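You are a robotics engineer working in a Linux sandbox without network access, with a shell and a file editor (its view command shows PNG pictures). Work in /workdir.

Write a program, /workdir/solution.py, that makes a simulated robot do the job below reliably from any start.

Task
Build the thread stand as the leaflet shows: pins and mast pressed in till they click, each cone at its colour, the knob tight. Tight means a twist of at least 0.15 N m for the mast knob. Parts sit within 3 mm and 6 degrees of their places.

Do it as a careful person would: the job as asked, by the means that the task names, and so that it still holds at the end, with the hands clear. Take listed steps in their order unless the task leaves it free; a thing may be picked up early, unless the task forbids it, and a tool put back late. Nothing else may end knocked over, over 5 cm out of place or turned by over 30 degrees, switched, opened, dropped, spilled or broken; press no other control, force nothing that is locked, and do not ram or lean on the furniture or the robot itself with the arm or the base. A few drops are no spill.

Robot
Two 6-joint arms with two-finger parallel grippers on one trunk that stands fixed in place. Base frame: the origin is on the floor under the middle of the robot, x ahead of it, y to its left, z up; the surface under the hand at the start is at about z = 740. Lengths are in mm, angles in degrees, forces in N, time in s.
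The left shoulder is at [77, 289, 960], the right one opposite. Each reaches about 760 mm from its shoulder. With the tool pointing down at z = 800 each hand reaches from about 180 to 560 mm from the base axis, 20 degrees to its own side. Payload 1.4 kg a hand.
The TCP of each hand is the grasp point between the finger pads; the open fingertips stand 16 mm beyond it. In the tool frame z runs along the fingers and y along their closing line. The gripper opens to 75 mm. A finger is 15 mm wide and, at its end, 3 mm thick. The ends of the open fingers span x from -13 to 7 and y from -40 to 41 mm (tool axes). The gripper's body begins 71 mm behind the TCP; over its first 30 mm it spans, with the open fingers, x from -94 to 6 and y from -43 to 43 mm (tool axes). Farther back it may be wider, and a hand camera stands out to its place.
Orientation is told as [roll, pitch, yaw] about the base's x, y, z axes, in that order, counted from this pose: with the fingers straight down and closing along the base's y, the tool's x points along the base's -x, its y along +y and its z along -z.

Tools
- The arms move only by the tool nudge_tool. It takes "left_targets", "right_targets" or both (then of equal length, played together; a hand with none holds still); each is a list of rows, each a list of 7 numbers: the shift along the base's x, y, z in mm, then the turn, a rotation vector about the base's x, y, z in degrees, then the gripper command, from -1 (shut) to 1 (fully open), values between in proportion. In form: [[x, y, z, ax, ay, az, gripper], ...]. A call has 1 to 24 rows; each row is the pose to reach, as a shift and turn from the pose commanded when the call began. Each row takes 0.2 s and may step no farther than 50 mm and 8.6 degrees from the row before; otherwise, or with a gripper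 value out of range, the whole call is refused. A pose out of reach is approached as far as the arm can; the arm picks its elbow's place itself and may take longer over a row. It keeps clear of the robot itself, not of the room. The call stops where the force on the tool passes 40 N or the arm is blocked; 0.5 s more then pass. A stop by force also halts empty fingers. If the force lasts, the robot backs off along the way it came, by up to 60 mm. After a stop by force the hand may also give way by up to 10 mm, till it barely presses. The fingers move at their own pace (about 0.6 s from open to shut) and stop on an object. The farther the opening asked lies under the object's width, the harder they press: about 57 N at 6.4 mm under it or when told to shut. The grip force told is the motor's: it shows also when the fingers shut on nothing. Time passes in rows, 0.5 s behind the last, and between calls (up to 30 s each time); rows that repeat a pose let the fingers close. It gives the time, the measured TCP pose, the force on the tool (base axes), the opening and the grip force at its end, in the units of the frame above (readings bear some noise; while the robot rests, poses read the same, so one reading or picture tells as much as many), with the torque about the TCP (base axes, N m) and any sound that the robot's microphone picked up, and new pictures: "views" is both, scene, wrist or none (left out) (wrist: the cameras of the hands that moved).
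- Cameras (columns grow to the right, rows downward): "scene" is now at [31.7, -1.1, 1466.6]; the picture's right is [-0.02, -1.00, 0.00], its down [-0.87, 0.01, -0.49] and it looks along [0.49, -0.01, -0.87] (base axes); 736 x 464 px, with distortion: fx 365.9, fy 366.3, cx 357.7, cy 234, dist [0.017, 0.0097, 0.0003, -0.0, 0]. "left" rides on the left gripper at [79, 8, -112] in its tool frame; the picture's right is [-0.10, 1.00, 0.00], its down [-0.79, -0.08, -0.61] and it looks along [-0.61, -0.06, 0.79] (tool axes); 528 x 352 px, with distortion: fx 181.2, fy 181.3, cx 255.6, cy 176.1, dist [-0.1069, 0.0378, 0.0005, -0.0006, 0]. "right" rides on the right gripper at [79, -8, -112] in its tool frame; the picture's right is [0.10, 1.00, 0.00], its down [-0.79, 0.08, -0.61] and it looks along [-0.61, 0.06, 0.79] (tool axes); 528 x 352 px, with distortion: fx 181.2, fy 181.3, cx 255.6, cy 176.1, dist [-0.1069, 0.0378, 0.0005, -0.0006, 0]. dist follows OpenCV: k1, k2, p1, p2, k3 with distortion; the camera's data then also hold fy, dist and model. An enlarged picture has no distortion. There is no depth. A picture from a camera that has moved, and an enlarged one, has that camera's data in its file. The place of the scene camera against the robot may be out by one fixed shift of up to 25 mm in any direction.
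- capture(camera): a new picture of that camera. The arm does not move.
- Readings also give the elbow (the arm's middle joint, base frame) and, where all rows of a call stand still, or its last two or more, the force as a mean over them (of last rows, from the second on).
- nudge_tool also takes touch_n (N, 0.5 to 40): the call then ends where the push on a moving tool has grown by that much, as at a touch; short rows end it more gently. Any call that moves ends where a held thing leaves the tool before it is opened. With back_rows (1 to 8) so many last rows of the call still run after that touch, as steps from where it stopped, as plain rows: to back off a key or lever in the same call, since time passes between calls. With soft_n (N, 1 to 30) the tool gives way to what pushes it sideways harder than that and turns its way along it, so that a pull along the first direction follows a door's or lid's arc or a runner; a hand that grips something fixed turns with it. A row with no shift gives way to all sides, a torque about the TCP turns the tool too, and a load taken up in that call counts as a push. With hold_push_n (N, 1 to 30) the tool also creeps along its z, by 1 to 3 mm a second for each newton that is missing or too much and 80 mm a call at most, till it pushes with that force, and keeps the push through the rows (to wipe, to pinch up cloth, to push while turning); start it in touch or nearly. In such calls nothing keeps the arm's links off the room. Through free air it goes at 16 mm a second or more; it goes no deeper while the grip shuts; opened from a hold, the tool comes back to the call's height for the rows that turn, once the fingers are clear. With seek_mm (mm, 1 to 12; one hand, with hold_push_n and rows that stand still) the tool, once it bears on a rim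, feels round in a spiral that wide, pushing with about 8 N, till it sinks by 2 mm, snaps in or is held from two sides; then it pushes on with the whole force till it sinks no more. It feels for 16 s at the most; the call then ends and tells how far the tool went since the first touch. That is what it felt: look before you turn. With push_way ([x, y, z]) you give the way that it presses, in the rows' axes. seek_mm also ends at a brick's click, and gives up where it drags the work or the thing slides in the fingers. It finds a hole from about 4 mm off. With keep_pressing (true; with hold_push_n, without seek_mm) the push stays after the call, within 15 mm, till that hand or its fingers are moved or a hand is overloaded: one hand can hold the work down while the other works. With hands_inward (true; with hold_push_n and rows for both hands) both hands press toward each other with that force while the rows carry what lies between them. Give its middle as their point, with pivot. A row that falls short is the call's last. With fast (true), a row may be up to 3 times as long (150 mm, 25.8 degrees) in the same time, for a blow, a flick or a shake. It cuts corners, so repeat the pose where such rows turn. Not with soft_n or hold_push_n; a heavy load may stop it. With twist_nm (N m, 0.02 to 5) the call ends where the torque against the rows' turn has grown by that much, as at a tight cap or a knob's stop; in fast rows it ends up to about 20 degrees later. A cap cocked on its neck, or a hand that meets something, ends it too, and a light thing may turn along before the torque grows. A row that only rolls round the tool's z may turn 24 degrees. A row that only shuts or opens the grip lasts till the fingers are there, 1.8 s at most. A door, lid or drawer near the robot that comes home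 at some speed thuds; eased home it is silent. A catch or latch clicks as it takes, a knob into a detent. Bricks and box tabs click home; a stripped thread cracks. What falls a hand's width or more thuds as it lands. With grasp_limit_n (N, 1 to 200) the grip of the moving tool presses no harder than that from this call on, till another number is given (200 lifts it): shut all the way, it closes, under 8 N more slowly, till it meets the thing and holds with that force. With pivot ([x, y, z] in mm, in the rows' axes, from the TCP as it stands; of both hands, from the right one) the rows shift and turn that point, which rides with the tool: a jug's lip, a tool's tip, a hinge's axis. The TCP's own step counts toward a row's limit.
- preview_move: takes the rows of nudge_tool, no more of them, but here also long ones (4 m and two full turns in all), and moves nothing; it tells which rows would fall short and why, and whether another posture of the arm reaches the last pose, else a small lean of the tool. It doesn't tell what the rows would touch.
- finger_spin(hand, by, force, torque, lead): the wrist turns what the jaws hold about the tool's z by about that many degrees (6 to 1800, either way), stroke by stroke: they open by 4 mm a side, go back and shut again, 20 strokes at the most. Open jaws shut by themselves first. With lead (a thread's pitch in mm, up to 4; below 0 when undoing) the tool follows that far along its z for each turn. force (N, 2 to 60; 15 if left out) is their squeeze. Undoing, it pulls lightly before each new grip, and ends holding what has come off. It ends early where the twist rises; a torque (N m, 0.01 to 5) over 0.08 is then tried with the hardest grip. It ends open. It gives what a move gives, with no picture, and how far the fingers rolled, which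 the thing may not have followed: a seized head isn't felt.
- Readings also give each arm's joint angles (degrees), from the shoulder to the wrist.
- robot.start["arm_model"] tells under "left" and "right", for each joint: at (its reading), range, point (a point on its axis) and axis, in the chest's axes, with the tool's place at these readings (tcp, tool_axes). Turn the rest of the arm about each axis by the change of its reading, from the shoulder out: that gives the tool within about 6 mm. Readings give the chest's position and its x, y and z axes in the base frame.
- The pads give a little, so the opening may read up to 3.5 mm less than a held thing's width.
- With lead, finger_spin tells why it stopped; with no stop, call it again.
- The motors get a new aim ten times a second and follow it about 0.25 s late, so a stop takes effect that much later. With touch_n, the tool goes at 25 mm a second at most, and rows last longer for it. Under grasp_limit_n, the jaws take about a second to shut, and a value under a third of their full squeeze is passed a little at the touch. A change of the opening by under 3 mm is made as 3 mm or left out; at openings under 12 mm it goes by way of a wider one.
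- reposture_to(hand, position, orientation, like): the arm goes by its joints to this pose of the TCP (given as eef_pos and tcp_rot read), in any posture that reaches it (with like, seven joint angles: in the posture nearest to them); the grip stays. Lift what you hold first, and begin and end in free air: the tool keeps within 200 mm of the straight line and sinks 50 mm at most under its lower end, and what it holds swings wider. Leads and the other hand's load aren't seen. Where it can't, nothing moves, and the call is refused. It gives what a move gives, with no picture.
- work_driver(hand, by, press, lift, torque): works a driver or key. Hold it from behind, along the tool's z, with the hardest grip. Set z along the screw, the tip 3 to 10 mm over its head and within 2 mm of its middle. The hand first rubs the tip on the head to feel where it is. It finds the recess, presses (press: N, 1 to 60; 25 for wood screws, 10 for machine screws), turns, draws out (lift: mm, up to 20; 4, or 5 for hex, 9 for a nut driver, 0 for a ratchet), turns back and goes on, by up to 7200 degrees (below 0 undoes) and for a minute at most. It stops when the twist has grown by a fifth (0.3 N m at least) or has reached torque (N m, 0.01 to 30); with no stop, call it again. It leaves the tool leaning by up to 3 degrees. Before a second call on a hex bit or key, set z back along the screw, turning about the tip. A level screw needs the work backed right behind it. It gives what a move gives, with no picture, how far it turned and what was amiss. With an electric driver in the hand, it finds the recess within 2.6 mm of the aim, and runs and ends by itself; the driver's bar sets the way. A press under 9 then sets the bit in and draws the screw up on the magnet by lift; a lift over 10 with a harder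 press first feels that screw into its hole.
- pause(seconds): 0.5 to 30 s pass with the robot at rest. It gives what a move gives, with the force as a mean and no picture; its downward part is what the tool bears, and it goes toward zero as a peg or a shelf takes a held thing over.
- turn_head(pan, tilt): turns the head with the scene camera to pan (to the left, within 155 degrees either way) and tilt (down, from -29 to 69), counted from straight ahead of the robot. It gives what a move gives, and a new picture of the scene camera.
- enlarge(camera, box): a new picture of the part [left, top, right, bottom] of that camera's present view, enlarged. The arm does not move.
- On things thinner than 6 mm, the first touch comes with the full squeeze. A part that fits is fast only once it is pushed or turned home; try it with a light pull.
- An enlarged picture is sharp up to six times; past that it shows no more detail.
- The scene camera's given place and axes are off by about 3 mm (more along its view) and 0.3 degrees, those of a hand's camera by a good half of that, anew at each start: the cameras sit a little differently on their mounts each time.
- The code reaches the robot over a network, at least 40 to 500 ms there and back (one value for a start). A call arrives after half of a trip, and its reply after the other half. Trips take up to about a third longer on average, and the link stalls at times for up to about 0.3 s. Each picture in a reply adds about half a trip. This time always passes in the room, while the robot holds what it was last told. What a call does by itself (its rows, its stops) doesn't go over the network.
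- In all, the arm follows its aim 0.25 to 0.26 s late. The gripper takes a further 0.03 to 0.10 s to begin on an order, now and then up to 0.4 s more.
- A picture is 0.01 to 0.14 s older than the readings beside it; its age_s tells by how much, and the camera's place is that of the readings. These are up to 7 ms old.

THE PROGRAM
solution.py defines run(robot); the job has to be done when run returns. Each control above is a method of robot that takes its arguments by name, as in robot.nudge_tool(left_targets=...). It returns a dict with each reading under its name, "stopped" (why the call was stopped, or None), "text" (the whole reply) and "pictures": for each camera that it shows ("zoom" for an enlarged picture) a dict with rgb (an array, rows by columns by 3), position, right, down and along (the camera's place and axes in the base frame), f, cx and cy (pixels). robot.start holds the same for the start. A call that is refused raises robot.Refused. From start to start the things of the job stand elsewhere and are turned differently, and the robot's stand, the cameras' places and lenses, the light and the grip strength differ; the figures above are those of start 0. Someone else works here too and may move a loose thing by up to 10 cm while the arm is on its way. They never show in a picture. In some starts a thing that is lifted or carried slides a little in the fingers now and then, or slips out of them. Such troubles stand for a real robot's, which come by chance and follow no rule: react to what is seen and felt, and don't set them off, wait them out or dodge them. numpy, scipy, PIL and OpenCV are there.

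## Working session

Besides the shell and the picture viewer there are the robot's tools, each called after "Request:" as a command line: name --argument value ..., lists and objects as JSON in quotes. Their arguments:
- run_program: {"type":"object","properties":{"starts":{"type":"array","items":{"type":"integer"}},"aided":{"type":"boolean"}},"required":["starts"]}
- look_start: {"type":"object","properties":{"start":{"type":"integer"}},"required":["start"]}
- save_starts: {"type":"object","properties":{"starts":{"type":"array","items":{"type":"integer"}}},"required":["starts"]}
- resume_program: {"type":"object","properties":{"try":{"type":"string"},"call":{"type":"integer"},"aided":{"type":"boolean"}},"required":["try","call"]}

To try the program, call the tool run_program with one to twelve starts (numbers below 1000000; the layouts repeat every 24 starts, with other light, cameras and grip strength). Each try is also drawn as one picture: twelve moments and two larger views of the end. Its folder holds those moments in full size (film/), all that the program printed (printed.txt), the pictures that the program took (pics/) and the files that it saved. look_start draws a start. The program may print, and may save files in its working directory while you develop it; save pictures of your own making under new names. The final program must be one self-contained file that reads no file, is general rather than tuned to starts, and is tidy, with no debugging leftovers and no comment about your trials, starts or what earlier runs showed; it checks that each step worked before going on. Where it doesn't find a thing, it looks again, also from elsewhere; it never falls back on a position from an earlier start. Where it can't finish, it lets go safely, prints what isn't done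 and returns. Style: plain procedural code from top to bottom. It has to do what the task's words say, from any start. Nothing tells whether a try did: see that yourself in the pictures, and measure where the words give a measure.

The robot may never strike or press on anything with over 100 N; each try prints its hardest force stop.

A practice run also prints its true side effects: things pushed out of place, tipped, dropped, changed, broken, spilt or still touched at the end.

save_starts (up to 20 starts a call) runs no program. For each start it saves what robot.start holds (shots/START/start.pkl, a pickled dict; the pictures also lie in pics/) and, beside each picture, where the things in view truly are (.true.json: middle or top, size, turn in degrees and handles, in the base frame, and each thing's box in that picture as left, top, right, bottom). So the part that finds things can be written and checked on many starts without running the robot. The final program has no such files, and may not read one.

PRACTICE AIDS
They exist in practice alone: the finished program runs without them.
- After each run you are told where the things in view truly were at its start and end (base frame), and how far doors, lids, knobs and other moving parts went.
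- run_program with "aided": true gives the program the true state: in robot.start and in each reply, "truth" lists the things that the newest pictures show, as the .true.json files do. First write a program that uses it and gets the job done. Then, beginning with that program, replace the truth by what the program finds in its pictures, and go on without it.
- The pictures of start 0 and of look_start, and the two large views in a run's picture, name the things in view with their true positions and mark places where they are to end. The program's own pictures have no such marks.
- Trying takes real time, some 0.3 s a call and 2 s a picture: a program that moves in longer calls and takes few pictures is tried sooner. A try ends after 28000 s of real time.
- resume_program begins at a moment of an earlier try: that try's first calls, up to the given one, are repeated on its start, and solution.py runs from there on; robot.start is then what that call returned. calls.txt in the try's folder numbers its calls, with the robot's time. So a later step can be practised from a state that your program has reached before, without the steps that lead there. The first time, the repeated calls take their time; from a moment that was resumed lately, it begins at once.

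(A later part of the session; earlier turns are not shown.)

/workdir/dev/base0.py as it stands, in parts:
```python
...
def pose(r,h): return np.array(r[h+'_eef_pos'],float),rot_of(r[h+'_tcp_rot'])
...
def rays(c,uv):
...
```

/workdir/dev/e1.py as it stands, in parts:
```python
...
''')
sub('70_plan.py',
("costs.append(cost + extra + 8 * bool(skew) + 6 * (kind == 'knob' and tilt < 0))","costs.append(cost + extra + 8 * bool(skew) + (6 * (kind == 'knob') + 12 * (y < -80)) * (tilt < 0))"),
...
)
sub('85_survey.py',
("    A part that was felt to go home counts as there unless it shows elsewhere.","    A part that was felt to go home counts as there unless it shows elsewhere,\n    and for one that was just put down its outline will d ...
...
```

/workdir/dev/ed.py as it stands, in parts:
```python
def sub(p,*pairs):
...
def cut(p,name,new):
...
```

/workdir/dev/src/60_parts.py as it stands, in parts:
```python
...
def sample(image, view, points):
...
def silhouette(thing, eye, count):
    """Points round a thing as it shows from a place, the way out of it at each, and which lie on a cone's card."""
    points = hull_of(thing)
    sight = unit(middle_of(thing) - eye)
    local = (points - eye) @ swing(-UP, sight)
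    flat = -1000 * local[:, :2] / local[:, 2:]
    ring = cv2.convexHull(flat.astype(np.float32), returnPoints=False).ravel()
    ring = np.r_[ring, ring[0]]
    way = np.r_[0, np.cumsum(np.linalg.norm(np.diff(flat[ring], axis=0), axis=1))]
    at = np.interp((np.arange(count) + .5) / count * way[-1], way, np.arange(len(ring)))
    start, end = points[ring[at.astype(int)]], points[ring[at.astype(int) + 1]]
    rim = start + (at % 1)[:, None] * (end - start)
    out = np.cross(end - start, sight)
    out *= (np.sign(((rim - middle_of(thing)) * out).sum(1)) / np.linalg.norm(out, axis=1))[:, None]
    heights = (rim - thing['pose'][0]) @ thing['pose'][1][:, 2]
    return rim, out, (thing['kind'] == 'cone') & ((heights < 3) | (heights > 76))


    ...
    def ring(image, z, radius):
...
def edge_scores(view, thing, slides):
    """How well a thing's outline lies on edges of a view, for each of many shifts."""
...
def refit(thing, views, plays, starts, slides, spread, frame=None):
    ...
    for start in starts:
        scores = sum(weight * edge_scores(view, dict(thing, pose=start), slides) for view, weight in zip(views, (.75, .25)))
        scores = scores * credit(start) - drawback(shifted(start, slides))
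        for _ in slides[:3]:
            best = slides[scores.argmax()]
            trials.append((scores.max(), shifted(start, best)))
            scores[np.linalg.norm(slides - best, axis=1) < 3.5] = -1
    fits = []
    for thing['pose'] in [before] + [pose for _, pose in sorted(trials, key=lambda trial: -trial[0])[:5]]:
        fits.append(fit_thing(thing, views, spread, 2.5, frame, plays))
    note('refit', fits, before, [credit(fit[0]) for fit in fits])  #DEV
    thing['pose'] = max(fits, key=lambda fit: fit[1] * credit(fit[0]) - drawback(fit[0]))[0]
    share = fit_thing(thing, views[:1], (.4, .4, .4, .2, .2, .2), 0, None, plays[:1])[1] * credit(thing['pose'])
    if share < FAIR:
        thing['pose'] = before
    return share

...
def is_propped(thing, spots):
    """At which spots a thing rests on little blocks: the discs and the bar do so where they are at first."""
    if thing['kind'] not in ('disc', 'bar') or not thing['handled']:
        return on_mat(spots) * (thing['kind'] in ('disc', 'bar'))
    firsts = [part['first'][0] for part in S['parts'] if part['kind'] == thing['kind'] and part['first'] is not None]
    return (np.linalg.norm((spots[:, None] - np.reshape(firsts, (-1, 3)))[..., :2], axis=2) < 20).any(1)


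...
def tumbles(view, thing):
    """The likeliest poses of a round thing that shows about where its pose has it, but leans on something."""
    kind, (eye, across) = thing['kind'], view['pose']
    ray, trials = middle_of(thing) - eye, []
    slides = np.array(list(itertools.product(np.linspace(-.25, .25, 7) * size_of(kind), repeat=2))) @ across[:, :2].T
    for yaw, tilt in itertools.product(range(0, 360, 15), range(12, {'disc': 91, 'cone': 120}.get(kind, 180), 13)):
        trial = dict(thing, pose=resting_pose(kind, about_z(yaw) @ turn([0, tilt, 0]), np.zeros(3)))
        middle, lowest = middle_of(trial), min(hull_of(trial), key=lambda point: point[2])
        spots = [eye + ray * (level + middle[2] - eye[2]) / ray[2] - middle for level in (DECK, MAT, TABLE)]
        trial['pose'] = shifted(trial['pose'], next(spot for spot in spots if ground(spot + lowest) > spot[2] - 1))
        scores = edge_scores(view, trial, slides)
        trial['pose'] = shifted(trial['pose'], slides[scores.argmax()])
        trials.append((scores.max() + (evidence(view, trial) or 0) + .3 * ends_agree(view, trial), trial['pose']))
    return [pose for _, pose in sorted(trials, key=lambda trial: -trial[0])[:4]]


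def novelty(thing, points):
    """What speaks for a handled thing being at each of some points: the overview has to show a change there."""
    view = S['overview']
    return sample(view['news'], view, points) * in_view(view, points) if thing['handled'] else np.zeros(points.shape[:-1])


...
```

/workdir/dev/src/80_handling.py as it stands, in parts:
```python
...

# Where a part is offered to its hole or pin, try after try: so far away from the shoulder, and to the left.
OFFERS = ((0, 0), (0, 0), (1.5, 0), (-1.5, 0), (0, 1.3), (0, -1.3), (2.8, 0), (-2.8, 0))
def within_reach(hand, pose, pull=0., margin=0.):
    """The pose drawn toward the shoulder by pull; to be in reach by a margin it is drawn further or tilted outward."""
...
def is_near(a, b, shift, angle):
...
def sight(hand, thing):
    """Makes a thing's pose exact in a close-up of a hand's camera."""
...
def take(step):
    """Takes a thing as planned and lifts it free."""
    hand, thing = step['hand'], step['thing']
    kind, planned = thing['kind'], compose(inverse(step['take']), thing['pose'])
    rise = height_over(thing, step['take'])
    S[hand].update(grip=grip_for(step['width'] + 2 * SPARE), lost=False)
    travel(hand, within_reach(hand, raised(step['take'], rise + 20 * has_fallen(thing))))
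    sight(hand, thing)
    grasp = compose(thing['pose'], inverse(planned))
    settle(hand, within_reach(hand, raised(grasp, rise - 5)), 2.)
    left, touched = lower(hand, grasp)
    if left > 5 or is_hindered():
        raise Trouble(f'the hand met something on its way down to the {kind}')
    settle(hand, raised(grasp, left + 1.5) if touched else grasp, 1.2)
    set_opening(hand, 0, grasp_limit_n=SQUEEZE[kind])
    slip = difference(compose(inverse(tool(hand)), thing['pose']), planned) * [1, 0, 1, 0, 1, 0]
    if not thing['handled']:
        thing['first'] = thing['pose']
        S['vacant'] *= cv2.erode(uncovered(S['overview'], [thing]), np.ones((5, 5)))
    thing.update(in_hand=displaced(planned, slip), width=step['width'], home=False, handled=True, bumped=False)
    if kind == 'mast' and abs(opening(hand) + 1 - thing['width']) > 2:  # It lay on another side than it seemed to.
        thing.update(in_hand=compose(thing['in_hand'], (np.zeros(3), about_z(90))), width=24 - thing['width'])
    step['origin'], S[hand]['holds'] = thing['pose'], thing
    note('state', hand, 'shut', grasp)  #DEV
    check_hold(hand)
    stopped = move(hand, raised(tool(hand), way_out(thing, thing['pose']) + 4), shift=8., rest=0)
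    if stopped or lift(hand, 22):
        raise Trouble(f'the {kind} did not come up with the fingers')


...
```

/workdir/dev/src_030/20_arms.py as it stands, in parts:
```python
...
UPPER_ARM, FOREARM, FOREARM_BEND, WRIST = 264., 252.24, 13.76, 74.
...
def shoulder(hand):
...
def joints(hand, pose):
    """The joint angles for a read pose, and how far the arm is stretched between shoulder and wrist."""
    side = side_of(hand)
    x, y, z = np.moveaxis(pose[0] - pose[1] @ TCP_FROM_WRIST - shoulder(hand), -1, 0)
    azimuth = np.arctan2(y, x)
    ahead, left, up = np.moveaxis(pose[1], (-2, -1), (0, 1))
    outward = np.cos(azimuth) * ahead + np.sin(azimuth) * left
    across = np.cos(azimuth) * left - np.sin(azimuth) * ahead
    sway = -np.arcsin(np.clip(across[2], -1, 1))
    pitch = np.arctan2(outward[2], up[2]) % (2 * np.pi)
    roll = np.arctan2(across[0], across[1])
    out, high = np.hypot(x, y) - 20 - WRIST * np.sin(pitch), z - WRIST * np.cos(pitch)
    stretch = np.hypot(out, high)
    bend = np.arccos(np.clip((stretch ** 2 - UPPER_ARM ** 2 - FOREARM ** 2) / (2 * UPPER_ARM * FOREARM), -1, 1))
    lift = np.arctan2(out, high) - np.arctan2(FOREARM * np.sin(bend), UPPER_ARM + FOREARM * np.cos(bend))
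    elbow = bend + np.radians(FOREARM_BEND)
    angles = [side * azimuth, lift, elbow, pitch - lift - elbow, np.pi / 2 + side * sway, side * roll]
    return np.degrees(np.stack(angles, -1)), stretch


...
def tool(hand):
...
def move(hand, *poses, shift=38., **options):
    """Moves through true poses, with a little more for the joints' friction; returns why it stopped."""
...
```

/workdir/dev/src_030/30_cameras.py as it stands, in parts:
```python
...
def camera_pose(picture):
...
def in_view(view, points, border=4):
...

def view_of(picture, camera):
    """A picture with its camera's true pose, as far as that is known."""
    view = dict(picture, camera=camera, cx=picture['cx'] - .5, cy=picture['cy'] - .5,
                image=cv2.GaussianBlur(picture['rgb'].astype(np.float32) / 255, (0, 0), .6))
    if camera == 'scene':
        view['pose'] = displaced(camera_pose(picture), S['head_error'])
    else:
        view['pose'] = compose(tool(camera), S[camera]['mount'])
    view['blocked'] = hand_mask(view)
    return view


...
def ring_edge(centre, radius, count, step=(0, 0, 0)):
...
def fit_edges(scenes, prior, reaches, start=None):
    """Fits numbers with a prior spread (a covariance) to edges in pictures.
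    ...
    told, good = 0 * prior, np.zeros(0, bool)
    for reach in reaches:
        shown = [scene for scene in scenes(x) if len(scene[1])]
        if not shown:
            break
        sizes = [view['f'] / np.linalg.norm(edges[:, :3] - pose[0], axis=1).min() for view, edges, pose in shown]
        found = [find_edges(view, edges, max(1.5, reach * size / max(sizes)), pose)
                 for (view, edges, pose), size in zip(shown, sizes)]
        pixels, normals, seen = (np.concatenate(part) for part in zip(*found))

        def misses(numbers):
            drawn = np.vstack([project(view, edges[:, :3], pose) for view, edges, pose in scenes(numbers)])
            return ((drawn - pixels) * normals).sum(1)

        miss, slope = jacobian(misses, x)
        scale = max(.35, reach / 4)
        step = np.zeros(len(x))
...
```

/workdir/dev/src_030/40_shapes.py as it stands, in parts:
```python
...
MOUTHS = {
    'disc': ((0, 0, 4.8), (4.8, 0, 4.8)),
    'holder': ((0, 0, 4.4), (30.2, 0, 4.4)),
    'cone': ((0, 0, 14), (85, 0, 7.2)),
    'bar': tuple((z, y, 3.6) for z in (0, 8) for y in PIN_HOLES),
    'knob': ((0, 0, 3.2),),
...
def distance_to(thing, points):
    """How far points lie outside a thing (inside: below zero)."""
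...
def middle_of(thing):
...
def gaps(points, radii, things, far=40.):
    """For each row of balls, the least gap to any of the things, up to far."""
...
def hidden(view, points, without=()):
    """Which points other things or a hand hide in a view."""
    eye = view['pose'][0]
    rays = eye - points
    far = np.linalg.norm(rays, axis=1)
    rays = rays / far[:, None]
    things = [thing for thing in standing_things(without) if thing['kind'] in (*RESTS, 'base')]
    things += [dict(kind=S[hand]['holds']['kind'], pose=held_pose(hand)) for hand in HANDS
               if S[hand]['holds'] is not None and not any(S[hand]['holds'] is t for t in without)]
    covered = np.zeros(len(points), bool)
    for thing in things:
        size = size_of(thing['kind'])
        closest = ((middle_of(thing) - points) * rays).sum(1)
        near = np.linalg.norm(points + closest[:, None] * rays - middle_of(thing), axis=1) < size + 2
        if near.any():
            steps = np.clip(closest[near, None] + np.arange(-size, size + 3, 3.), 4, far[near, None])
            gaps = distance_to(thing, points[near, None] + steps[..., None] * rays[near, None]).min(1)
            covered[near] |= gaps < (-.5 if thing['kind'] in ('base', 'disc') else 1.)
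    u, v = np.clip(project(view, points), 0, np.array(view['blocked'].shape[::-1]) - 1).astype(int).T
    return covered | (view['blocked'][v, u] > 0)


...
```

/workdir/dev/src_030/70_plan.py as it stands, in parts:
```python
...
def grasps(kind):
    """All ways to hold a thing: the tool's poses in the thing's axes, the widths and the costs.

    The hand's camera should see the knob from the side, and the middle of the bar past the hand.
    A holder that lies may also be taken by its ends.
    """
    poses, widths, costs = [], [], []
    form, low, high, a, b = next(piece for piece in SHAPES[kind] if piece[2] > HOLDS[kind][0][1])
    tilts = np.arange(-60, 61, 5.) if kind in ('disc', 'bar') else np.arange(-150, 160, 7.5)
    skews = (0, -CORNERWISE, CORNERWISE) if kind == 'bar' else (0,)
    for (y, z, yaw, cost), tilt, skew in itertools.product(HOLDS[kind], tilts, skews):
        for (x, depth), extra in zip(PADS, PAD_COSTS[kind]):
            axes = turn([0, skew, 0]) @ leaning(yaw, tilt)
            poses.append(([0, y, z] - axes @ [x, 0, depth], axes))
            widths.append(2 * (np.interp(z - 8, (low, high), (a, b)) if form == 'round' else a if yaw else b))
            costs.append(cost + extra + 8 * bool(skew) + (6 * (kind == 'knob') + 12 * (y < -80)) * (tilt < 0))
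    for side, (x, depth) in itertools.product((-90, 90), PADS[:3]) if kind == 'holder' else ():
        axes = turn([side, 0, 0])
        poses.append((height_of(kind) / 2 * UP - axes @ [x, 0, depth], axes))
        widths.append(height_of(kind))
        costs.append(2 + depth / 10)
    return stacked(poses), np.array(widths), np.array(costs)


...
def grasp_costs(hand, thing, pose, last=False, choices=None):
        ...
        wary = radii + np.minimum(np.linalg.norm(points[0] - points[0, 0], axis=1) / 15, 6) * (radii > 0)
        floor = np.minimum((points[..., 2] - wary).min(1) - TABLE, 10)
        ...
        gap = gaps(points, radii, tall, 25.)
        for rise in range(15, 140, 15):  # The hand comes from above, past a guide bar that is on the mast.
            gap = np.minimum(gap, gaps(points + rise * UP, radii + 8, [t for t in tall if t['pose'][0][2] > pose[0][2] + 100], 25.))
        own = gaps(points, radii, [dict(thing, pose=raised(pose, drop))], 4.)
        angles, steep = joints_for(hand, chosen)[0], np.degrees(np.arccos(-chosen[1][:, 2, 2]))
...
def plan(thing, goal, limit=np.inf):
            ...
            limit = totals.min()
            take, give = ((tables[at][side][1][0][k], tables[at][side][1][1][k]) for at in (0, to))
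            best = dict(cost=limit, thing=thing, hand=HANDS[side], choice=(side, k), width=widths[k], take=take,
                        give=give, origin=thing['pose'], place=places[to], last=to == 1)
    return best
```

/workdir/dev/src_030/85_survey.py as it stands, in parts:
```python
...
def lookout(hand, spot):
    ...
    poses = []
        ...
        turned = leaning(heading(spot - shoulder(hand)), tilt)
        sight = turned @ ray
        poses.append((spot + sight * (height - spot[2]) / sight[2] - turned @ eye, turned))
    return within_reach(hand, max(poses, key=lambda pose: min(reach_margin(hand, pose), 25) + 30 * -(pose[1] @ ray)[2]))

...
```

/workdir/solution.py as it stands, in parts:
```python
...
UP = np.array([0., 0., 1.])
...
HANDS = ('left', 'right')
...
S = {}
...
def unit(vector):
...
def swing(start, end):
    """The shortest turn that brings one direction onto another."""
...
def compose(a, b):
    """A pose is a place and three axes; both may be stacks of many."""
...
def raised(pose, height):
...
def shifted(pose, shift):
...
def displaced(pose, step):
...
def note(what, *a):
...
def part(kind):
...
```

View /tmp/a.png

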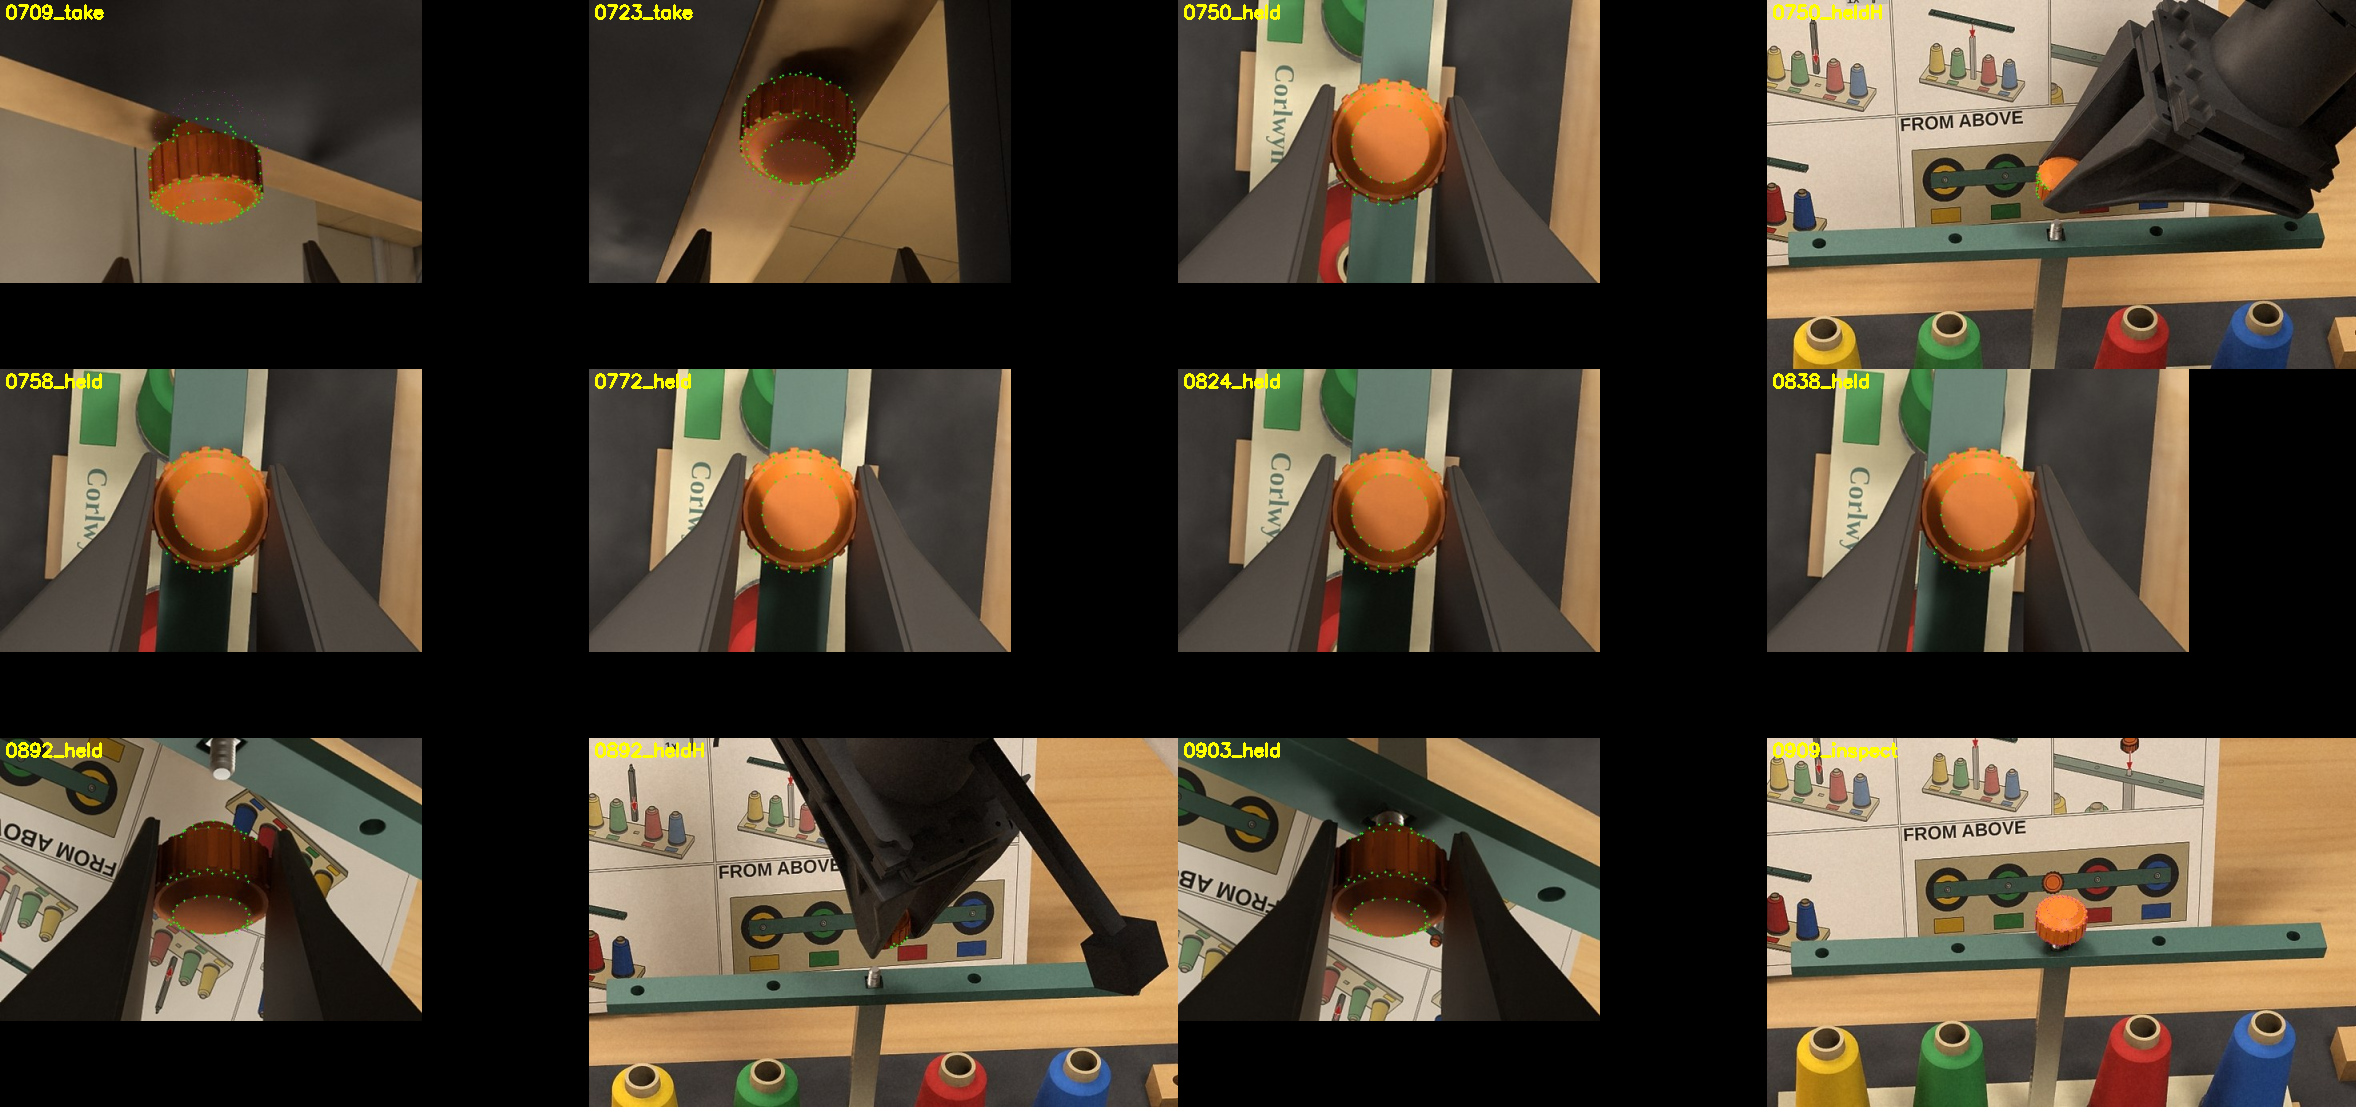

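```bash
cd /workdir/dev; python3 - <<'E'
from ed import *
sub('70_plan.py',("costs.append(cost + extra + 8 * bool(skew) + (6 * (kind == 'knob') + 12 * (y < -80)) * (tilt < 0))","costs.append(cost + extra + 8 * bool(skew) + 12 * (tilt < 0 and (kind == 'knob' or y < -80)))"))
E
./build.sh final; awk 'length>120{print FILENAME":"FNR": "length}' ../solution.py | wc -l; grep -n '.\{121,\}' src/[1-9]*.py | grep -v '#DEV' | cut -c1-220; python3 -m pyflakes ../solution.py 2>&1 | head; python3 - <<'E'
import re,ast
s=open('/workdir/solution.py').read(); t=ast.parse(s)
names=[n.name for n in t.body if isinstance(n,(ast.FunctionDef,ast.ClassDef))]+[x.id for n in t.body if isinstance(n,ast.Assign) for tg in n.targets for x in ast.walk(tg) if isinstance(x,ast.Name)]
print([n for n in names if len(re.findall(r'\b'+n+r'\b',s))<2])
for f in t.body:
    if isinstance(f,ast.FunctionDef):
        st={x.id for x in ast.walk(f) if isinstance(x,ast.Name) and isinstance(x.ctx,ast.Store)}|{a.arg for a in f.args.args}
        ld={x.id for x in ast.walk(f) if isinstance(x,ast.Name) and isinstance(x.ctx,ast.Load)}
        if st-ld-{'_'}: print(f.name,st-ld-{'_'})
        sh=st&set(names)
        if sh: print('shadow',f.name,sh)
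E
```

```text
12
src/20_arms.py:154:    """In free air the command cannot lie farther off than the joints' friction allows; returns the rest, taken as sag."""
src/30_cameras.py:72:    pose = displaced(camera_pose(lens), S['head_error']) if camera == 'scene' else compose(tool(camera), S[camera]['mount'])
src/40_shapes.py:108:    edges += [ring_edge(np.array([0, y, z]), radius, 4 + int(6.3 * radius / spacing)) for z, y, radius in MOUTHS.get(kind, ())]
src/40_shapes.py:169:        row, column = np.nonzero(np.maximum(np.maximum(offsets[..., 0], offsets[..., 1]), offsets[..., 2]) < radii + far)
src/50_base.py:191:    shift, _, share, count = fit_edges(lambda x: [(view, edges, shifted(view['pose'], x))], np.diag([.5, .5, .01]), (4, 2.5, 1.5))
src/60_parts.py:132:    shares = (ring(tinted, 75, 14), 1 - ring(tinted, height, 3)) if top else (1 - ring(tinted, 0, 18), 1 - ring(tinted, 0, 7))
src/60_parts.py:225:        scores = sum(weight * edge_scores(view, dict(thing, pose=start), slides) for view, weight in zip(views, (.75, .25)))
src/60_parts.py:359:    return sample(view['news'], view, points) * in_view(view, points) if thing['handled'] else np.zeros(points.shape[:-1])
src/70_plan.py:99:            gap = np.minimum(gap, gaps(points + rise * UP, radii + 8, [t for t in tall if t['pose'][0][2] > pose[0][2] + 100], 25.))
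src/80_handling.py:41:    ways = ((885, 0), (930, 0), (930, 60), (970, 0), (970, 70), (1020, 0), (1020, 90), (1070, 40), (1070, 140), (1120, 80))
src/80_handling.py:109:    return move(hand, *[within_reach(hand, raised(tool(hand), share * height)) for share in (.3, .6, 1)], shift=pace, rest=0)
src/80_handling.py:129:    """How a thing may have moved in the fingers of a tool: groups of poses, each with shifts to try, the likelier first.
python3.13: No module named pyflakes
['on_level']
shadow joints {'lift'}
shadow fit_edges {'part'}
shadow hidden {'gaps'}
head_view {'count'}
shadow silhouette {'sight'}
shadow is_propped {'part'}
shadow plan {'take'}
shadow lookout {'sight'}
```

```bash
cd /workdir/dev; python3 - <<'E'
from ed import *
sub('20_arms.py',('''"""In free air the command cannot lie farther off than the joints' friction allows; returns the rest, taken as sag."""''','''"""In free air a command lies no farther off than the joints' friction allows; returns the rest, taken as sag."""'''),
 ("    lift = np.arctan2(out, high) - np.arctan2(FOREARM","    slope = np.arctan2(out, high) - np.arctan2(FOREARM"),
 ("[side * azimuth, lift, elbow, pitch - lift - elbow,","[side * azimuth, slope, elbow, pitch - slope - elbow,"))
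cut('30_cameras.py','on_level','')
sub('30_cameras.py',("""    pose = displaced(camera_pose(lens), S['head_error']) if camera == 'scene' else compose(tool(camera), S[camera]['mount'])
""","""    pose = true_camera(lens, camera)
"""),
('''def view_of(picture, camera):
    """A picture with its camera's true pose, as far as that is known."""
    view = dict(picture, camera=camera, cx=picture['cx'] - .5, cy=picture['cy'] - .5,
                image=cv2.GaussianBlur(picture['rgb'].astype(np.float32) / 255, (0, 0), .6))
    if camera == 'scene':
        view['pose'] = displaced(camera_pose(picture), S['head_error'])
    else:
        view['pose'] = compose(tool(camera), S[camera]['mount'])
''','''def true_camera(picture, camera):
    """A camera's true pose, as far as that is known."""
    if camera == 'scene':
        return displaced(camera_pose(picture), S['head_error'])
    return compose(tool(camera), S[camera]['mount'])


def view_of(picture, camera):
    view = dict(picture, camera=camera, pose=true_camera(picture, camera), cx=picture['cx'] - .5, cy=picture['cy'] - .5,
                image=cv2.GaussianBlur(picture['rgb'].astype(np.float32) / 255, (0, 0), .6))
'''),
("(np.concatenate(part) for part in zip(*found))","(np.concatenate(column) for column in zip(*found))"))
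sub('40_shapes.py',("""    edges += [ring_edge(np.array([0, y, z]), radius, 4 + int(6.3 * radius / spacing)) for z, y, radius in MOUTHS.get(kind, ())]
""","""    edges += [ring_edge(np.array([0, y, z]), radius, 4 + int(6.3 * radius / spacing))
              for z, y, radius in MOUTHS.get(kind, ())]
"""),
("""        row, column = np.nonzero(np.maximum(np.maximum(offsets[..., 0], offsets[..., 1]), offsets[..., 2]) < radii + far)
""","""        outside = np.maximum(np.maximum(offsets[..., 0], offsets[..., 1]), offsets[..., 2])
        row, column = np.nonzero(outside < radii + far)
"""),
("""            gaps = distance_to(thing, points[near, None] + steps[..., None] * rays[near, None]).min(1)
            covered[near] |= gaps <""","""            least = distance_to(thing, points[near, None] + steps[..., None] * rays[near, None]).min(1)
            covered[near] |= least <"""))
sub('50_base.py',("""    shift, _, share, count = fit_edges(lambda x: [(view, edges, shifted(view['pose'], x))], np.diag([.5, .5, .01]), (4, 2.5, 1.5))
    note('say', 'head', shift, share, count)  #DEV""","""    shift, _, share, _ = fit_edges(lambda x: [(view, edges, shifted(view['pose'], x))],
                                   np.diag([.5, .5, .01]), (4, 2.5, 1.5))
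    note('say', 'head', shift, share)  #DEV"""))
sub('60_parts.py',("""    shares = (ring(tinted, 75, 14), 1 - ring(tinted, height, 3)) if top else (1 - ring(tinted, 0, 18), 1 - ring(tinted, 0, 7))
""","""    if top:
        shares = ring(tinted, 75, 14), 1 - ring(tinted, height, 3)
    else:
        shares = 1 - ring(tinted, 0, 18), 1 - ring(tinted, 0, 7)
"""),
("""        scores = sum(weight * edge_scores(view, dict(thing, pose=start), slides) for view, weight in zip(views, (.75, .25)))
""","""        trial = dict(thing, pose=start)
        scores = sum(weight * edge_scores(view, trial, slides) for view, weight in zip(views, (.75, .25)))
"""),
("for _, pose in sorted(trials, key=lambda trial: -trial[0])[:5]]","for _, pose in sorted(trials, key=lambda entry: -entry[0])[:5]]"),
("for _, pose in sorted(trials, key=lambda trial: -trial[0])[:4]]","for _, pose in sorted(trials, key=lambda entry: -entry[0])[:4]]"),
("""    view = S['overview']
    return sample(view['news'], view, points) * in_view(view, points) if thing['handled'] else np.zeros(points.shape[:-1])
""","""    if not thing['handled']:
        return np.zeros(points.shape[:-1])
    view = S['overview']
    return sample(view['news'], view, points) * in_view(view, points)
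"""),
("    sight = unit(middle_of(thing) - eye)\n    local = (points - eye) @ swing(-UP, sight)","    ray = unit(middle_of(thing) - eye)\n    local = (points - eye) @ swing(-UP, ray)"),
("out = np.cross(end - start, sight)","out = np.cross(end - start, ray)"),
("firsts = [part['first'][0] for part in S['parts'] if part['kind'] == thing['kind'] and part['first'] is not None]","firsts = [t['first'][0] for t in S['parts'] if t['kind'] == thing['kind'] and t['first'] is not None]"))
sub('70_plan.py',("""        for rise in range(15, 140, 15):  # The hand comes from above, past a guide bar that is on the mast.
            gap = np.minimum(gap, gaps(points + rise * UP, radii + 8, [t for t in tall if t['pose'][0][2] > pose[0][2] + 100], 25.))
""","""        overhead = [t for t in tall if t['pose'][0][2] > pose[0][2] + 100]
        for rise in range(15, 140, 15):  # The hand comes from above, past a guide bar that is on the mast.
            gap = np.minimum(gap, gaps(points + rise * UP, radii + 8, overhead, 25.))
"""),
("""            take, give = ((tables[at][side][1][0][k], tables[at][side][1][1][k]) for at in (0, to))
            best = dict(cost=limit, thing=thing, hand=HANDS[side], choice=(side, k), width=widths[k], take=take,
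                        give=give, origin""","""            start, end = ((tables[at][side][1][0][k], tables[at][side][1][1][k]) for at in (0, to))
            best = dict(cost=limit, thing=thing, hand=HANDS[side], choice=(side, k), width=widths[k], take=start,
                        give=end, origin"""))
sub('80_handling.py',("""    ways = ((885, 0), (930, 0), (930, 60), (970, 0), (970, 70), (1020, 0), (1020, 90), (1070, 40), (1070, 140), (1120, 80))
    for level, pull in ((0, 0),) * is_near(start, goal, 20, 12) + ways:""","""    for level, pull in ((0, 0),) * is_near(start, goal, 20, 12) + WAYS:"""),
("""# Where a part is offered to its hole""","""# The ways through the air: at which height, and how far they are drawn toward the shoulder.
WAYS = ((885, 0), (930, 0), (930, 60), (970, 0), (970, 70), (1020, 0), (1020, 90), (1070, 40), (1070, 140), (1120, 80))

# Where a part is offered to its hole"""),
("""    return move(hand, *[within_reach(hand, raised(tool(hand), share * height)) for share in (.3, .6, 1)], shift=pace, rest=0)
""","""    poses = [within_reach(hand, raised(tool(hand), share * height)) for share in (.3, .6, 1)]
    return move(hand, *poses, shift=pace, rest=0)
"""),
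('''"""How a thing may have moved in the fingers of a tool: groups of poses, each with shifts to try, the likelier first.''','''"""How a thing may have moved in the fingers: groups of poses, each with shifts to try, the likelier first.'''))
sub('85_survey.py',("""        sight = turned @ ray
        poses.append((spot + sight * (height - spot[2]) / sight[2] - turned @ eye, turned))""","""        way = turned @ ray
        poses.append((spot + way * (height - spot[2]) / way[2] - turned @ eye, turned))"""))
E
./build.sh final; grep -n '.\{121,\}' ../solution.py | cut -c1-200; grep -n -B3 -A3 "def true_camera" ../solution.py; grep -n "note(\|Spy\|log(\|dump(\|DEV" ../solution.py; grep -n "on_level" *.py | head -3; python3 - <<'E'
import re
s=open('/workdir/solution.py').read()
print(len(s.split('\n')), [m.start() for m in re.finditer(r'\n\n\n\n',s)], [s[m.start()-30:m.end()+30] for m in re.finditer(r'[^\n]\n\n?def ',s) if not s[:m.start()].endswith('functools.cach')])
E
timeout 300 python3 mock.py 3 | tail -3
```

```text
351-
352-
353-
354:def true_camera(picture, camera):
355-    """A camera's true pose, as far as that is known."""
356-    if camera == 'scene':
357-        return displaced(camera_pose(picture), S['head_error'])
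2400 [12909] ['---------------------- geometry\n\ndef turn(vector):\n    return cv2.R', ' the way out (zeros: any step).\n\ndef line_edge(start, end, outward,', '---- keeping track of the parts\n\ndef find(view, thing, first=False)', '----------------------- the job\n\ndef is_known(thing):\n    """Whethe']
== 3
   pin R7(t30m120>t30m94)   pin R7(t30m114>t30m127)   pin R7(t30m103>t30m163)   pin R7(t30m89>t30m168)   disc R8(t20m60>t20m131)   disc R9(t15m89>t15m105)   disc R9(t30m39>t30m139)   disc L8(t25m37>t25m61)   holder R8(t23m125>t23m68)   holder R8(t23m139>t23m102)   holder R9(t8m82>t8m73)   holder R9(t0m103>t0m55)   blue R8(t45m29>t45m108)   red R8(t30m56>t30m133)   green L8(t38m38>t38m60)   yellow L7(t30m164>t30m71)   mast R7(t23m90>t23m97)   bar R11(t25m83>t25m47)   knob R9(t23m79>t23m43)
  rows 4176 calls 552 cpu 66
```

```bash
cd /workdir/dev; python3 - <<'E'
s=open('src/30_cameras.py').read().replace('\n\n\n\n','\n\n\n'); open('src/30_cameras.py','w').write(s)
E
./build.sh final; cp ../solution.py final_031.py; cp -r src src_031
```

```text
(no output)
```

Request:
run_program --starts '[121,122]'

```text
start 121: the program ran to its end; ended at 1703 s after 1063 calls; force stops 0; side effects: none; picture: runs/031_start121/film.png
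truly, at the start (base frame, mm): felt disc middle [380.0, 235.0, 761.0], turned -90.0 degrees; cone holder middle [288.0, -245.0, 766.0], turned 75.0 degrees; yellow overlock cone middle [487.0, 266.0, 793.0], turned 87.0 degrees; felt disc middle [380.0, 150.0, 761.0], turned -90.0 degrees; cone holder middle [364.0, -226.0, 766.0], turned 79.0 degrees; green overlock cone middle [683.0, 235.0, 758.0], turned -101.0 degrees; felt disc middle [295.0, 235.0, 761.0], turned -90.0 degrees; cone holder middle [402.0, -452.0, 766.0], turned -120.0 degrees; red overlock cone middle [480.0, 186.0, 793.0], turned -76.0 degrees; felt disc middle [295.0, 150.0, 761.0], turned -90.0 degrees; cone holder middle [531.0, -511.0, 751.0], turned 33.0 degrees; blue overlock cone middle [550.0, 150.0, 793.0], turned -90.0 degrees; thread guide bar middle [320.0, -80.0, 763.0], turned -90.0 degrees; spool pin middle [545.0, -303.0, 792.0], turned -90.0 degrees; spool pin middle [545.0, -348.0, 792.0], turned -90.0 degrees; spool pin middle [545.0, -393.0, 792.0], turned -90.0 degrees
truly, at the end (base frame, mm): felt disc middle [490.0, -39.0, 771.0], turned -135.0 degrees; cone holder middle [491.0, -142.0, 789.0], turned 47.0 degrees; yellow overlock cone middle [491.0, 33.0, 816.0], turned 56.0 degrees; felt disc middle [490.0, -211.0, 771.0], turned -104.0 degrees; cone holder middle [491.0, 32.0, 789.0], turned 125.0 degrees; green overlock cone middle [490.0, -37.0, 816.0], turned -38.0 degrees; felt disc middle [491.0, 32.0, 771.0], turned -76.0 degrees; cone holder middle [490.0, -38.0, 789.0], turned -86.0 degrees; red overlock cone middle [492.0, -141.0, 816.0], turned -122.0 degrees; felt disc middle [490.0, -141.0, 771.0], turned -104.0 degrees; blue overlock cone middle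 [490.0, -213.0, 816.0], turned -121.0 degrees; thread guide bar middle [490.0, -90.0, 921.0], turned -90.0 degrees; spool pin middle [490.0, -38.0, 798.0], turned -61.0 degrees; guide mast middle [490.0, -90.0, 846.0], turned -90.0 degrees; mast knob middle [490.0, -90.0, 935.0], turned 9.0 degrees; yellow t-shirt middle [517.0, -696.0, 766.0], its own corners (two of the hem, then the upper outer ends) [[535.0, -704.0, 741.0], [501.0, -646.0, 741.0], [479.0, -609.0, 745.0], [583.0, -769.0, 741.0]], the middle of its top edge [516.0, -581.0, 741.0], 24% lying open
The thread stand is built.

start 122: the program ran to its end; ended at 1285 s after 750 calls; force stops 0; side effects: none; picture: runs/031_start122/film.png
truly, at the start (base frame, mm): felt disc middle [430.0, 335.0, 761.0], turned -90.0 degrees; cone holder middle [303.0, -101.0, 766.0], turned 72.0 degrees; yellow overlock cone middle [547.0, 345.0, 793.0], turned 107.0 degrees; felt disc middle [430.0, 250.0, 761.0], turned -90.0 degrees; cone holder middle [281.0, -167.0, 755.0], turned -118.0 degrees; green overlock cone middle [687.0, 298.0, 782.0], turned -157.0 degrees; felt disc middle [345.0, 335.0, 761.0], turned -90.0 degrees; cone holder middle [429.0, -350.0, 766.0], turned 169.0 degrees; red overlock cone middle [515.0, 250.0, 793.0], turned -90.0 degrees; felt disc middle [345.0, 250.0, 761.0], turned -90.0 degrees; cone holder middle [305.0, -233.0, 766.0], turned 69.0 degrees; blue overlock cone middle [577.0, 269.0, 793.0], turned 86.0 degrees; thread guide bar middle [370.0, 20.0, 763.0], turned -90.0 degrees; spool pin middle [595.0, -203.0, 792.0], turned -90.0 degrees; spool pin middle [595.0, -248.0, 792.0], turned -90.0 degrees; spool pin middle [595.0, -293.0,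 792.0], turned -90.0 degrees
truly, at the end (base frame, mm): felt disc middle [546.0, 59.0, 775.0], turned -156.0 degrees; cone holder middle [552.0, 129.0, 791.0], turned 129.0 degrees; yellow overlock cone middle [549.0, 130.0, 819.0], turned 82.0 degrees; felt disc middle [536.0, -45.0, 776.0], turned -126.0 degrees; cone holder middle [527.0, -114.0, 794.0], turned 154.0 degrees; green overlock cone middle [543.0, 60.0, 820.0], turned -147.0 degrees; felt disc middle [552.0, 128.0, 774.0], turned -163.0 degrees; cone holder middle [545.0, 59.0, 792.0], turned 179.0 degrees; red overlock cone middle [534.0, -42.0, 821.0], turned -126.0 degrees; felt disc middle [528.0, -114.0, 777.0], turned -140.0 degrees; cone holder middle [534.0, -44.0, 793.0], turned 138.0 degrees; blue overlock cone middle [527.0, -112.0, 822.0], turned 20.0 degrees; thread guide bar middle [533.0, 9.0, 925.0], turned -93.0 degrees; spool pin middle [527.0, -114.0, 804.0], turned -83.0 degrees; guide mast middle [537.0, 8.0, 850.0], turned -96.0 degrees; mast knob middle [533.0, 9.0, 944.0], turned 48.0 degrees
Stopped: the right hand does not get to its place. Not done: knob, last check.
```

```bash
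cd /workdir/dev; cat mkstate.py r1.py; head -c 300 xstate.py
```

```text
# mkstate.py pkl out : state for a resumed run
from off import *
v,_=with_news(sys.argv[1]) if 'backdrop' not in pickle.load(open(sys.argv[1],'rb'))['S'] else restore(sys.argv[1])
os.chdir('/tmp'); keep('state',v); os.replace('/tmp/%04d_state.pkl'%S['calls'],'/tmp/state.pkl')
import base64
open('/workdir/dev/xstate.py','w').write('\nimport base64\nSTATE=base64.b64decode(%r)\n'%base64.b64encode(open('/tmp/state.pkl','rb').read()))
print(S['calls'])

def run(robot):
    restore(STATE, robot)
    part('mast').update(pose=None, hunts=0)
    try:
        assemble('mast', [(None, on_base(0, 0, -SOCKET))])
        assemble('bar', [(None, bar_seat())])
        print('ok')
    except Trouble as e:
        log('STOPPED', e); print(e)

import base64
STATE=base64.b64decode(b'gASV9UEAAAAAAAB9lCiMAVOUfZQojAdyZWFkaW5nlH2UKIwHc3RvcHBlZJROjAR0ZXh0lFhFAwAAdGltZTogOTY0LjEKbGVmdF9lZWZfcG9zOiBbMjA5LjAsIDUwNC42LCAxMDA3LjJdCmxlZnRfdGNwX3JvdDogWzAuOSwgLTAuNCwgNTAuMF0KbGVmdF9mb3JjZTogWzAuMywgLTAuNiwgLTAuOF0KbGVmdF9tZWFuIGZvcmNlOiBbMC40NCwgMC4z
```

```bash
cd /workdir/runs/031_start122; cat printed.txt; tail -130 calls.txt | awk '{printf "%s:%s:%s ", $1,$2,substr($4,1,3)}'; echo; tail -3 calls.txt; ls pics | grep png | tail -60 | tr '\n' ' '; ls film
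```

```text
Stopped: the right hand does not get to its place. Not done: knob, last check.
621:1036.5:nud 622:1038.0:nud 623:1043.7:nud 624:1045.1:nud 625:1045.4:enl 626:1046.0:enl 627:1046.6:enl 628:1047.1:enl 629:1052.5:nud 630:1052.8:enl 631:1053.5:enl 632:1055.2:nud 633:1057.3:nud 634:1059.5:nud 635:1060.6:nud 636:1062.5:nud 637:1066.9:nud 638:1067.2:enl 639:1067.7:enl 640:1068.1:enl 641:1070.3:nud 642:1070.6:enl 643:1072.3:nud 644:1073.9:nud 645:1074.2:enl 646:1074.9:enl 647:1076.9:nud 648:1078.3:nud 649:1078.6:enl 650:1079.1:enl 651:1079.6:enl 652:1081.8:nud 653:1082.1:enl 654:1083.7:nud 655:1085.3:nud 656:1085.6:enl 657:1086.3:enl 658:1088.3:nud 659:1089.8:nud 660:1090.1:enl 661:1090.6:enl 662:1091.1:enl 663:1093.4:nud 664:1093.7:enl 665:1095.3:nud 666:1096.9:nud 667:1097.2:enl 668:1097.9:enl 669:1099.9:nud 670:1101.3:nud 671:1101.7:enl 672:1102.3:enl 673:1102.8:enl 674:1105.6:nud 675:1105.9:enl 676:1106.7:enl 677:1107.2:enl 678:1109.5:nud 679:1109.8:enl 680:1112.1:nud 681:1114.1:nud 682:1115.7:nud 683:1116.0:enl 684:1116.6:enl 685:1118.6:nud 686:1121.1:nud 687:1122.5:nud 688:1124.5:nud 689:1130.2:nud 690:1132.6:nud 691:1132.9:enl 692:1133.5:enl 693:1140.5:nud 694:1140.8:enl 695:1141.5:enl 696:1147.5:nud 697:1153.2:nud 698:1154.8:nud 699:1155.1:enl 700:1155.8:enl 701:1162.1:nud 702:1163.1:nud 703:1164.9:nud 704:1170.6:nud 705:1170.9:enl 706:1171.6:enl 707:1177.8:nud 708:1183.5:nud 709:1183.8:enl 710:1184.5:enl 711:1190.9:nud 712:1196.2:nud 713:1196.5:enl 714:1197.1:enl 715:1202.9:nud 716:1208.6:nud 717:1208.9:enl 718:1209.5:enl 719:1215.8:nud 720:1219.3:nud 721:1219.6:enl 722:1220.2:enl 723:1223.0:nud 724:1223.3:enl 725:1223.9:enl 726:1228.2:nud 727:1231.9:nud 728:1232.2:enl 729:1232.8:enl 730:1235.6:nud 731:1235.9:enl 732:1236.5:enl 733:1240.8:nud 734:1243.8:nud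 735:1244.2:enl 736:1244.7:enl 737:1248.6:nud 738:1251.6:nud 739:1251.9:enl 740:1252.5:enl 741:1256.4:nud 742:1256.7:enl 743:1262.9:nud 744:1263.2:enl 745:1263.9:enl 746:1270.0:nud 747:1275.6:nud 748:1277.2:nud 749:1278.8:nud 750:1284.9:nud 
748 1277.2 s nudge_tool
749 1278.8 s nudge_tool
750 1284.9 s nudge_tool
681_zoom.png 682_zoom.png 685_zoom.png 686_zoom.png 693_zoom.png 694_zoom.png 695_zoom.png 697_zoom.png 700_zoom.png 701_zoom.png 704_zoom.png 705_zoom.png 706_zoom.png 708_zoom.png 711_zoom.png 712_zoom.png 715_zoom.png 716_zoom.png 717_zoom.png 719_zoom.png 722_zoom.png 723_zoom.png 726_zoom.png 727_zoom.png 728_zoom.png 730_zoom.png 731_zoom.png 732_zoom.png 735_zoom.png 739_zoom.png 740_zoom.png 747_zoom.png 748_zoom.png 750_zoom.png 751_zoom.png 755_zoom.png 756_zoom.png 762_zoom.png 763_zoom.png 766_zoom.png 767_zoom.png 770_zoom.png 771_zoom.png 774_zoom.png 775_zoom.png 778_zoom.png 779_zoom.png 781_zoom.png 782_zoom.png 785_zoom.png 786_zoom.png 789_zoom.png 790_zoom.png 793_zoom.png 794_zoom.png 797_zoom.png 798_zoom.png 800_zoom.png 802_zoom.png 803_zoom.png 00_0s.png
01_44s.png
02_95s.png
03_138s.png
04_193s.png
05_274s.png
06_445s.png
07_617s.png
08_764s.png
09_896s.png
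10_1109s.png
11_1285s.png
```

View /workdir/runs/031_start122/film.png

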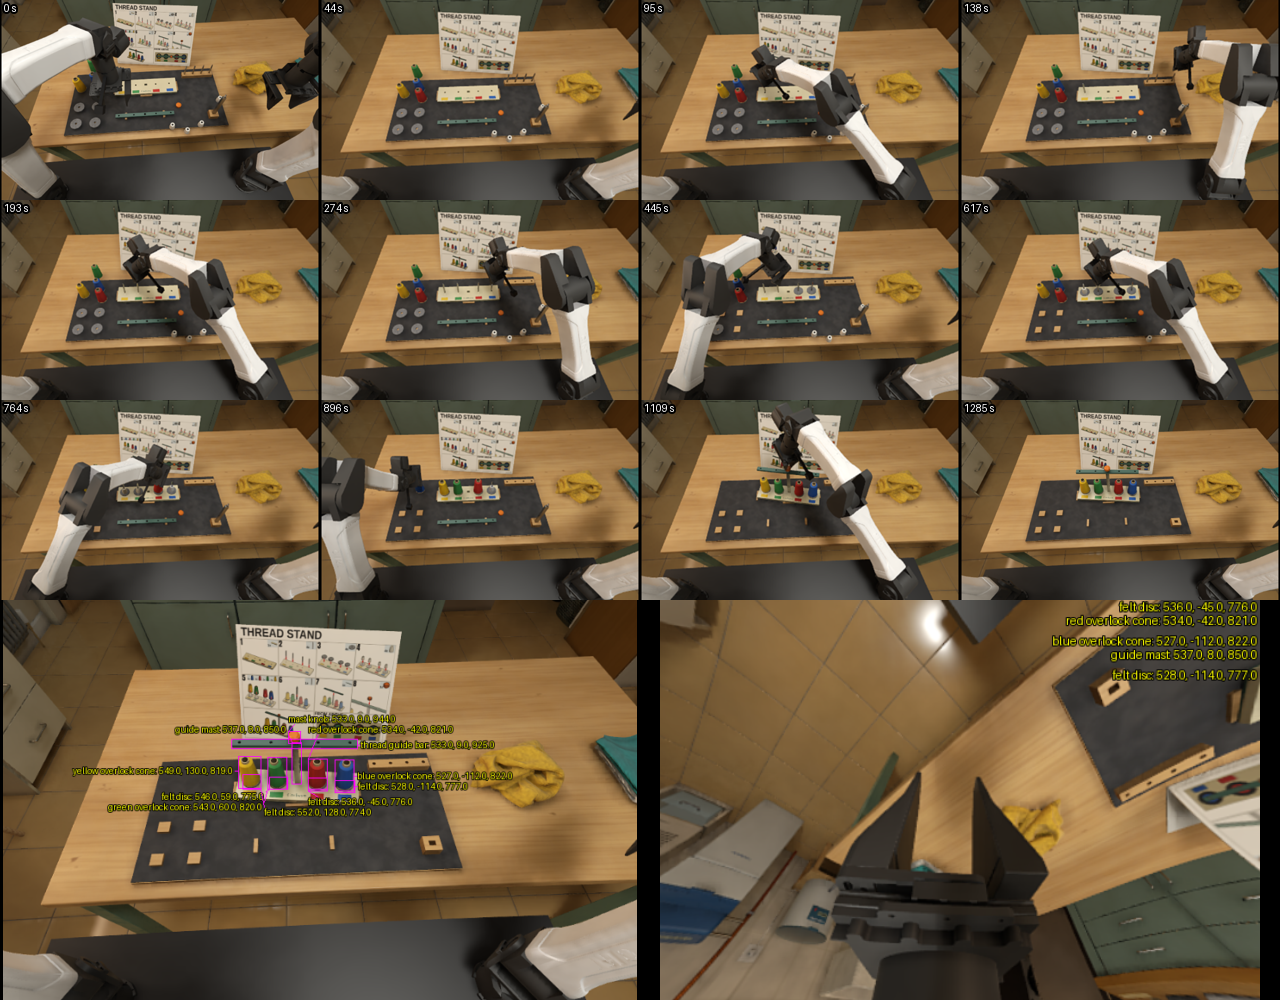

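```bash
cd /workdir/dev; R=../runs/031_start122/pics; ls $R | grep png | sed -n '/^6[4-9]/p' | tr '\n' ' '; python3 mont.py /tmp/a.png 6 0.55 $(ls $R/66[4-9]*.png $R/6[7-9]*.png $R/7[0-2]*.png $R/73[0-2]*.png | tail -36)
```

```text
640_zoom.png 641_zoom.png 642_zoom.png 643_zoom.png 644_zoom.png 645_zoom.png 647_zoom.png 648_zoom.png 651_zoom.png 652_zoom.png 659_zoom.png 660_zoom.png 661_zoom.png 663_zoom.png 670_zoom.png 671_zoom.png 673_zoom.png 674_zoom.png 679_zoom.png 680_zoom.png 681_zoom.png 682_zoom.png 685_zoom.png 686_zoom.png 693_zoom.png 694_zoom.png 695_zoom.png 697_zoom.png ls: cannot access '../runs/031_start122/pics/66[4-9]*.png': No such file or directory
```

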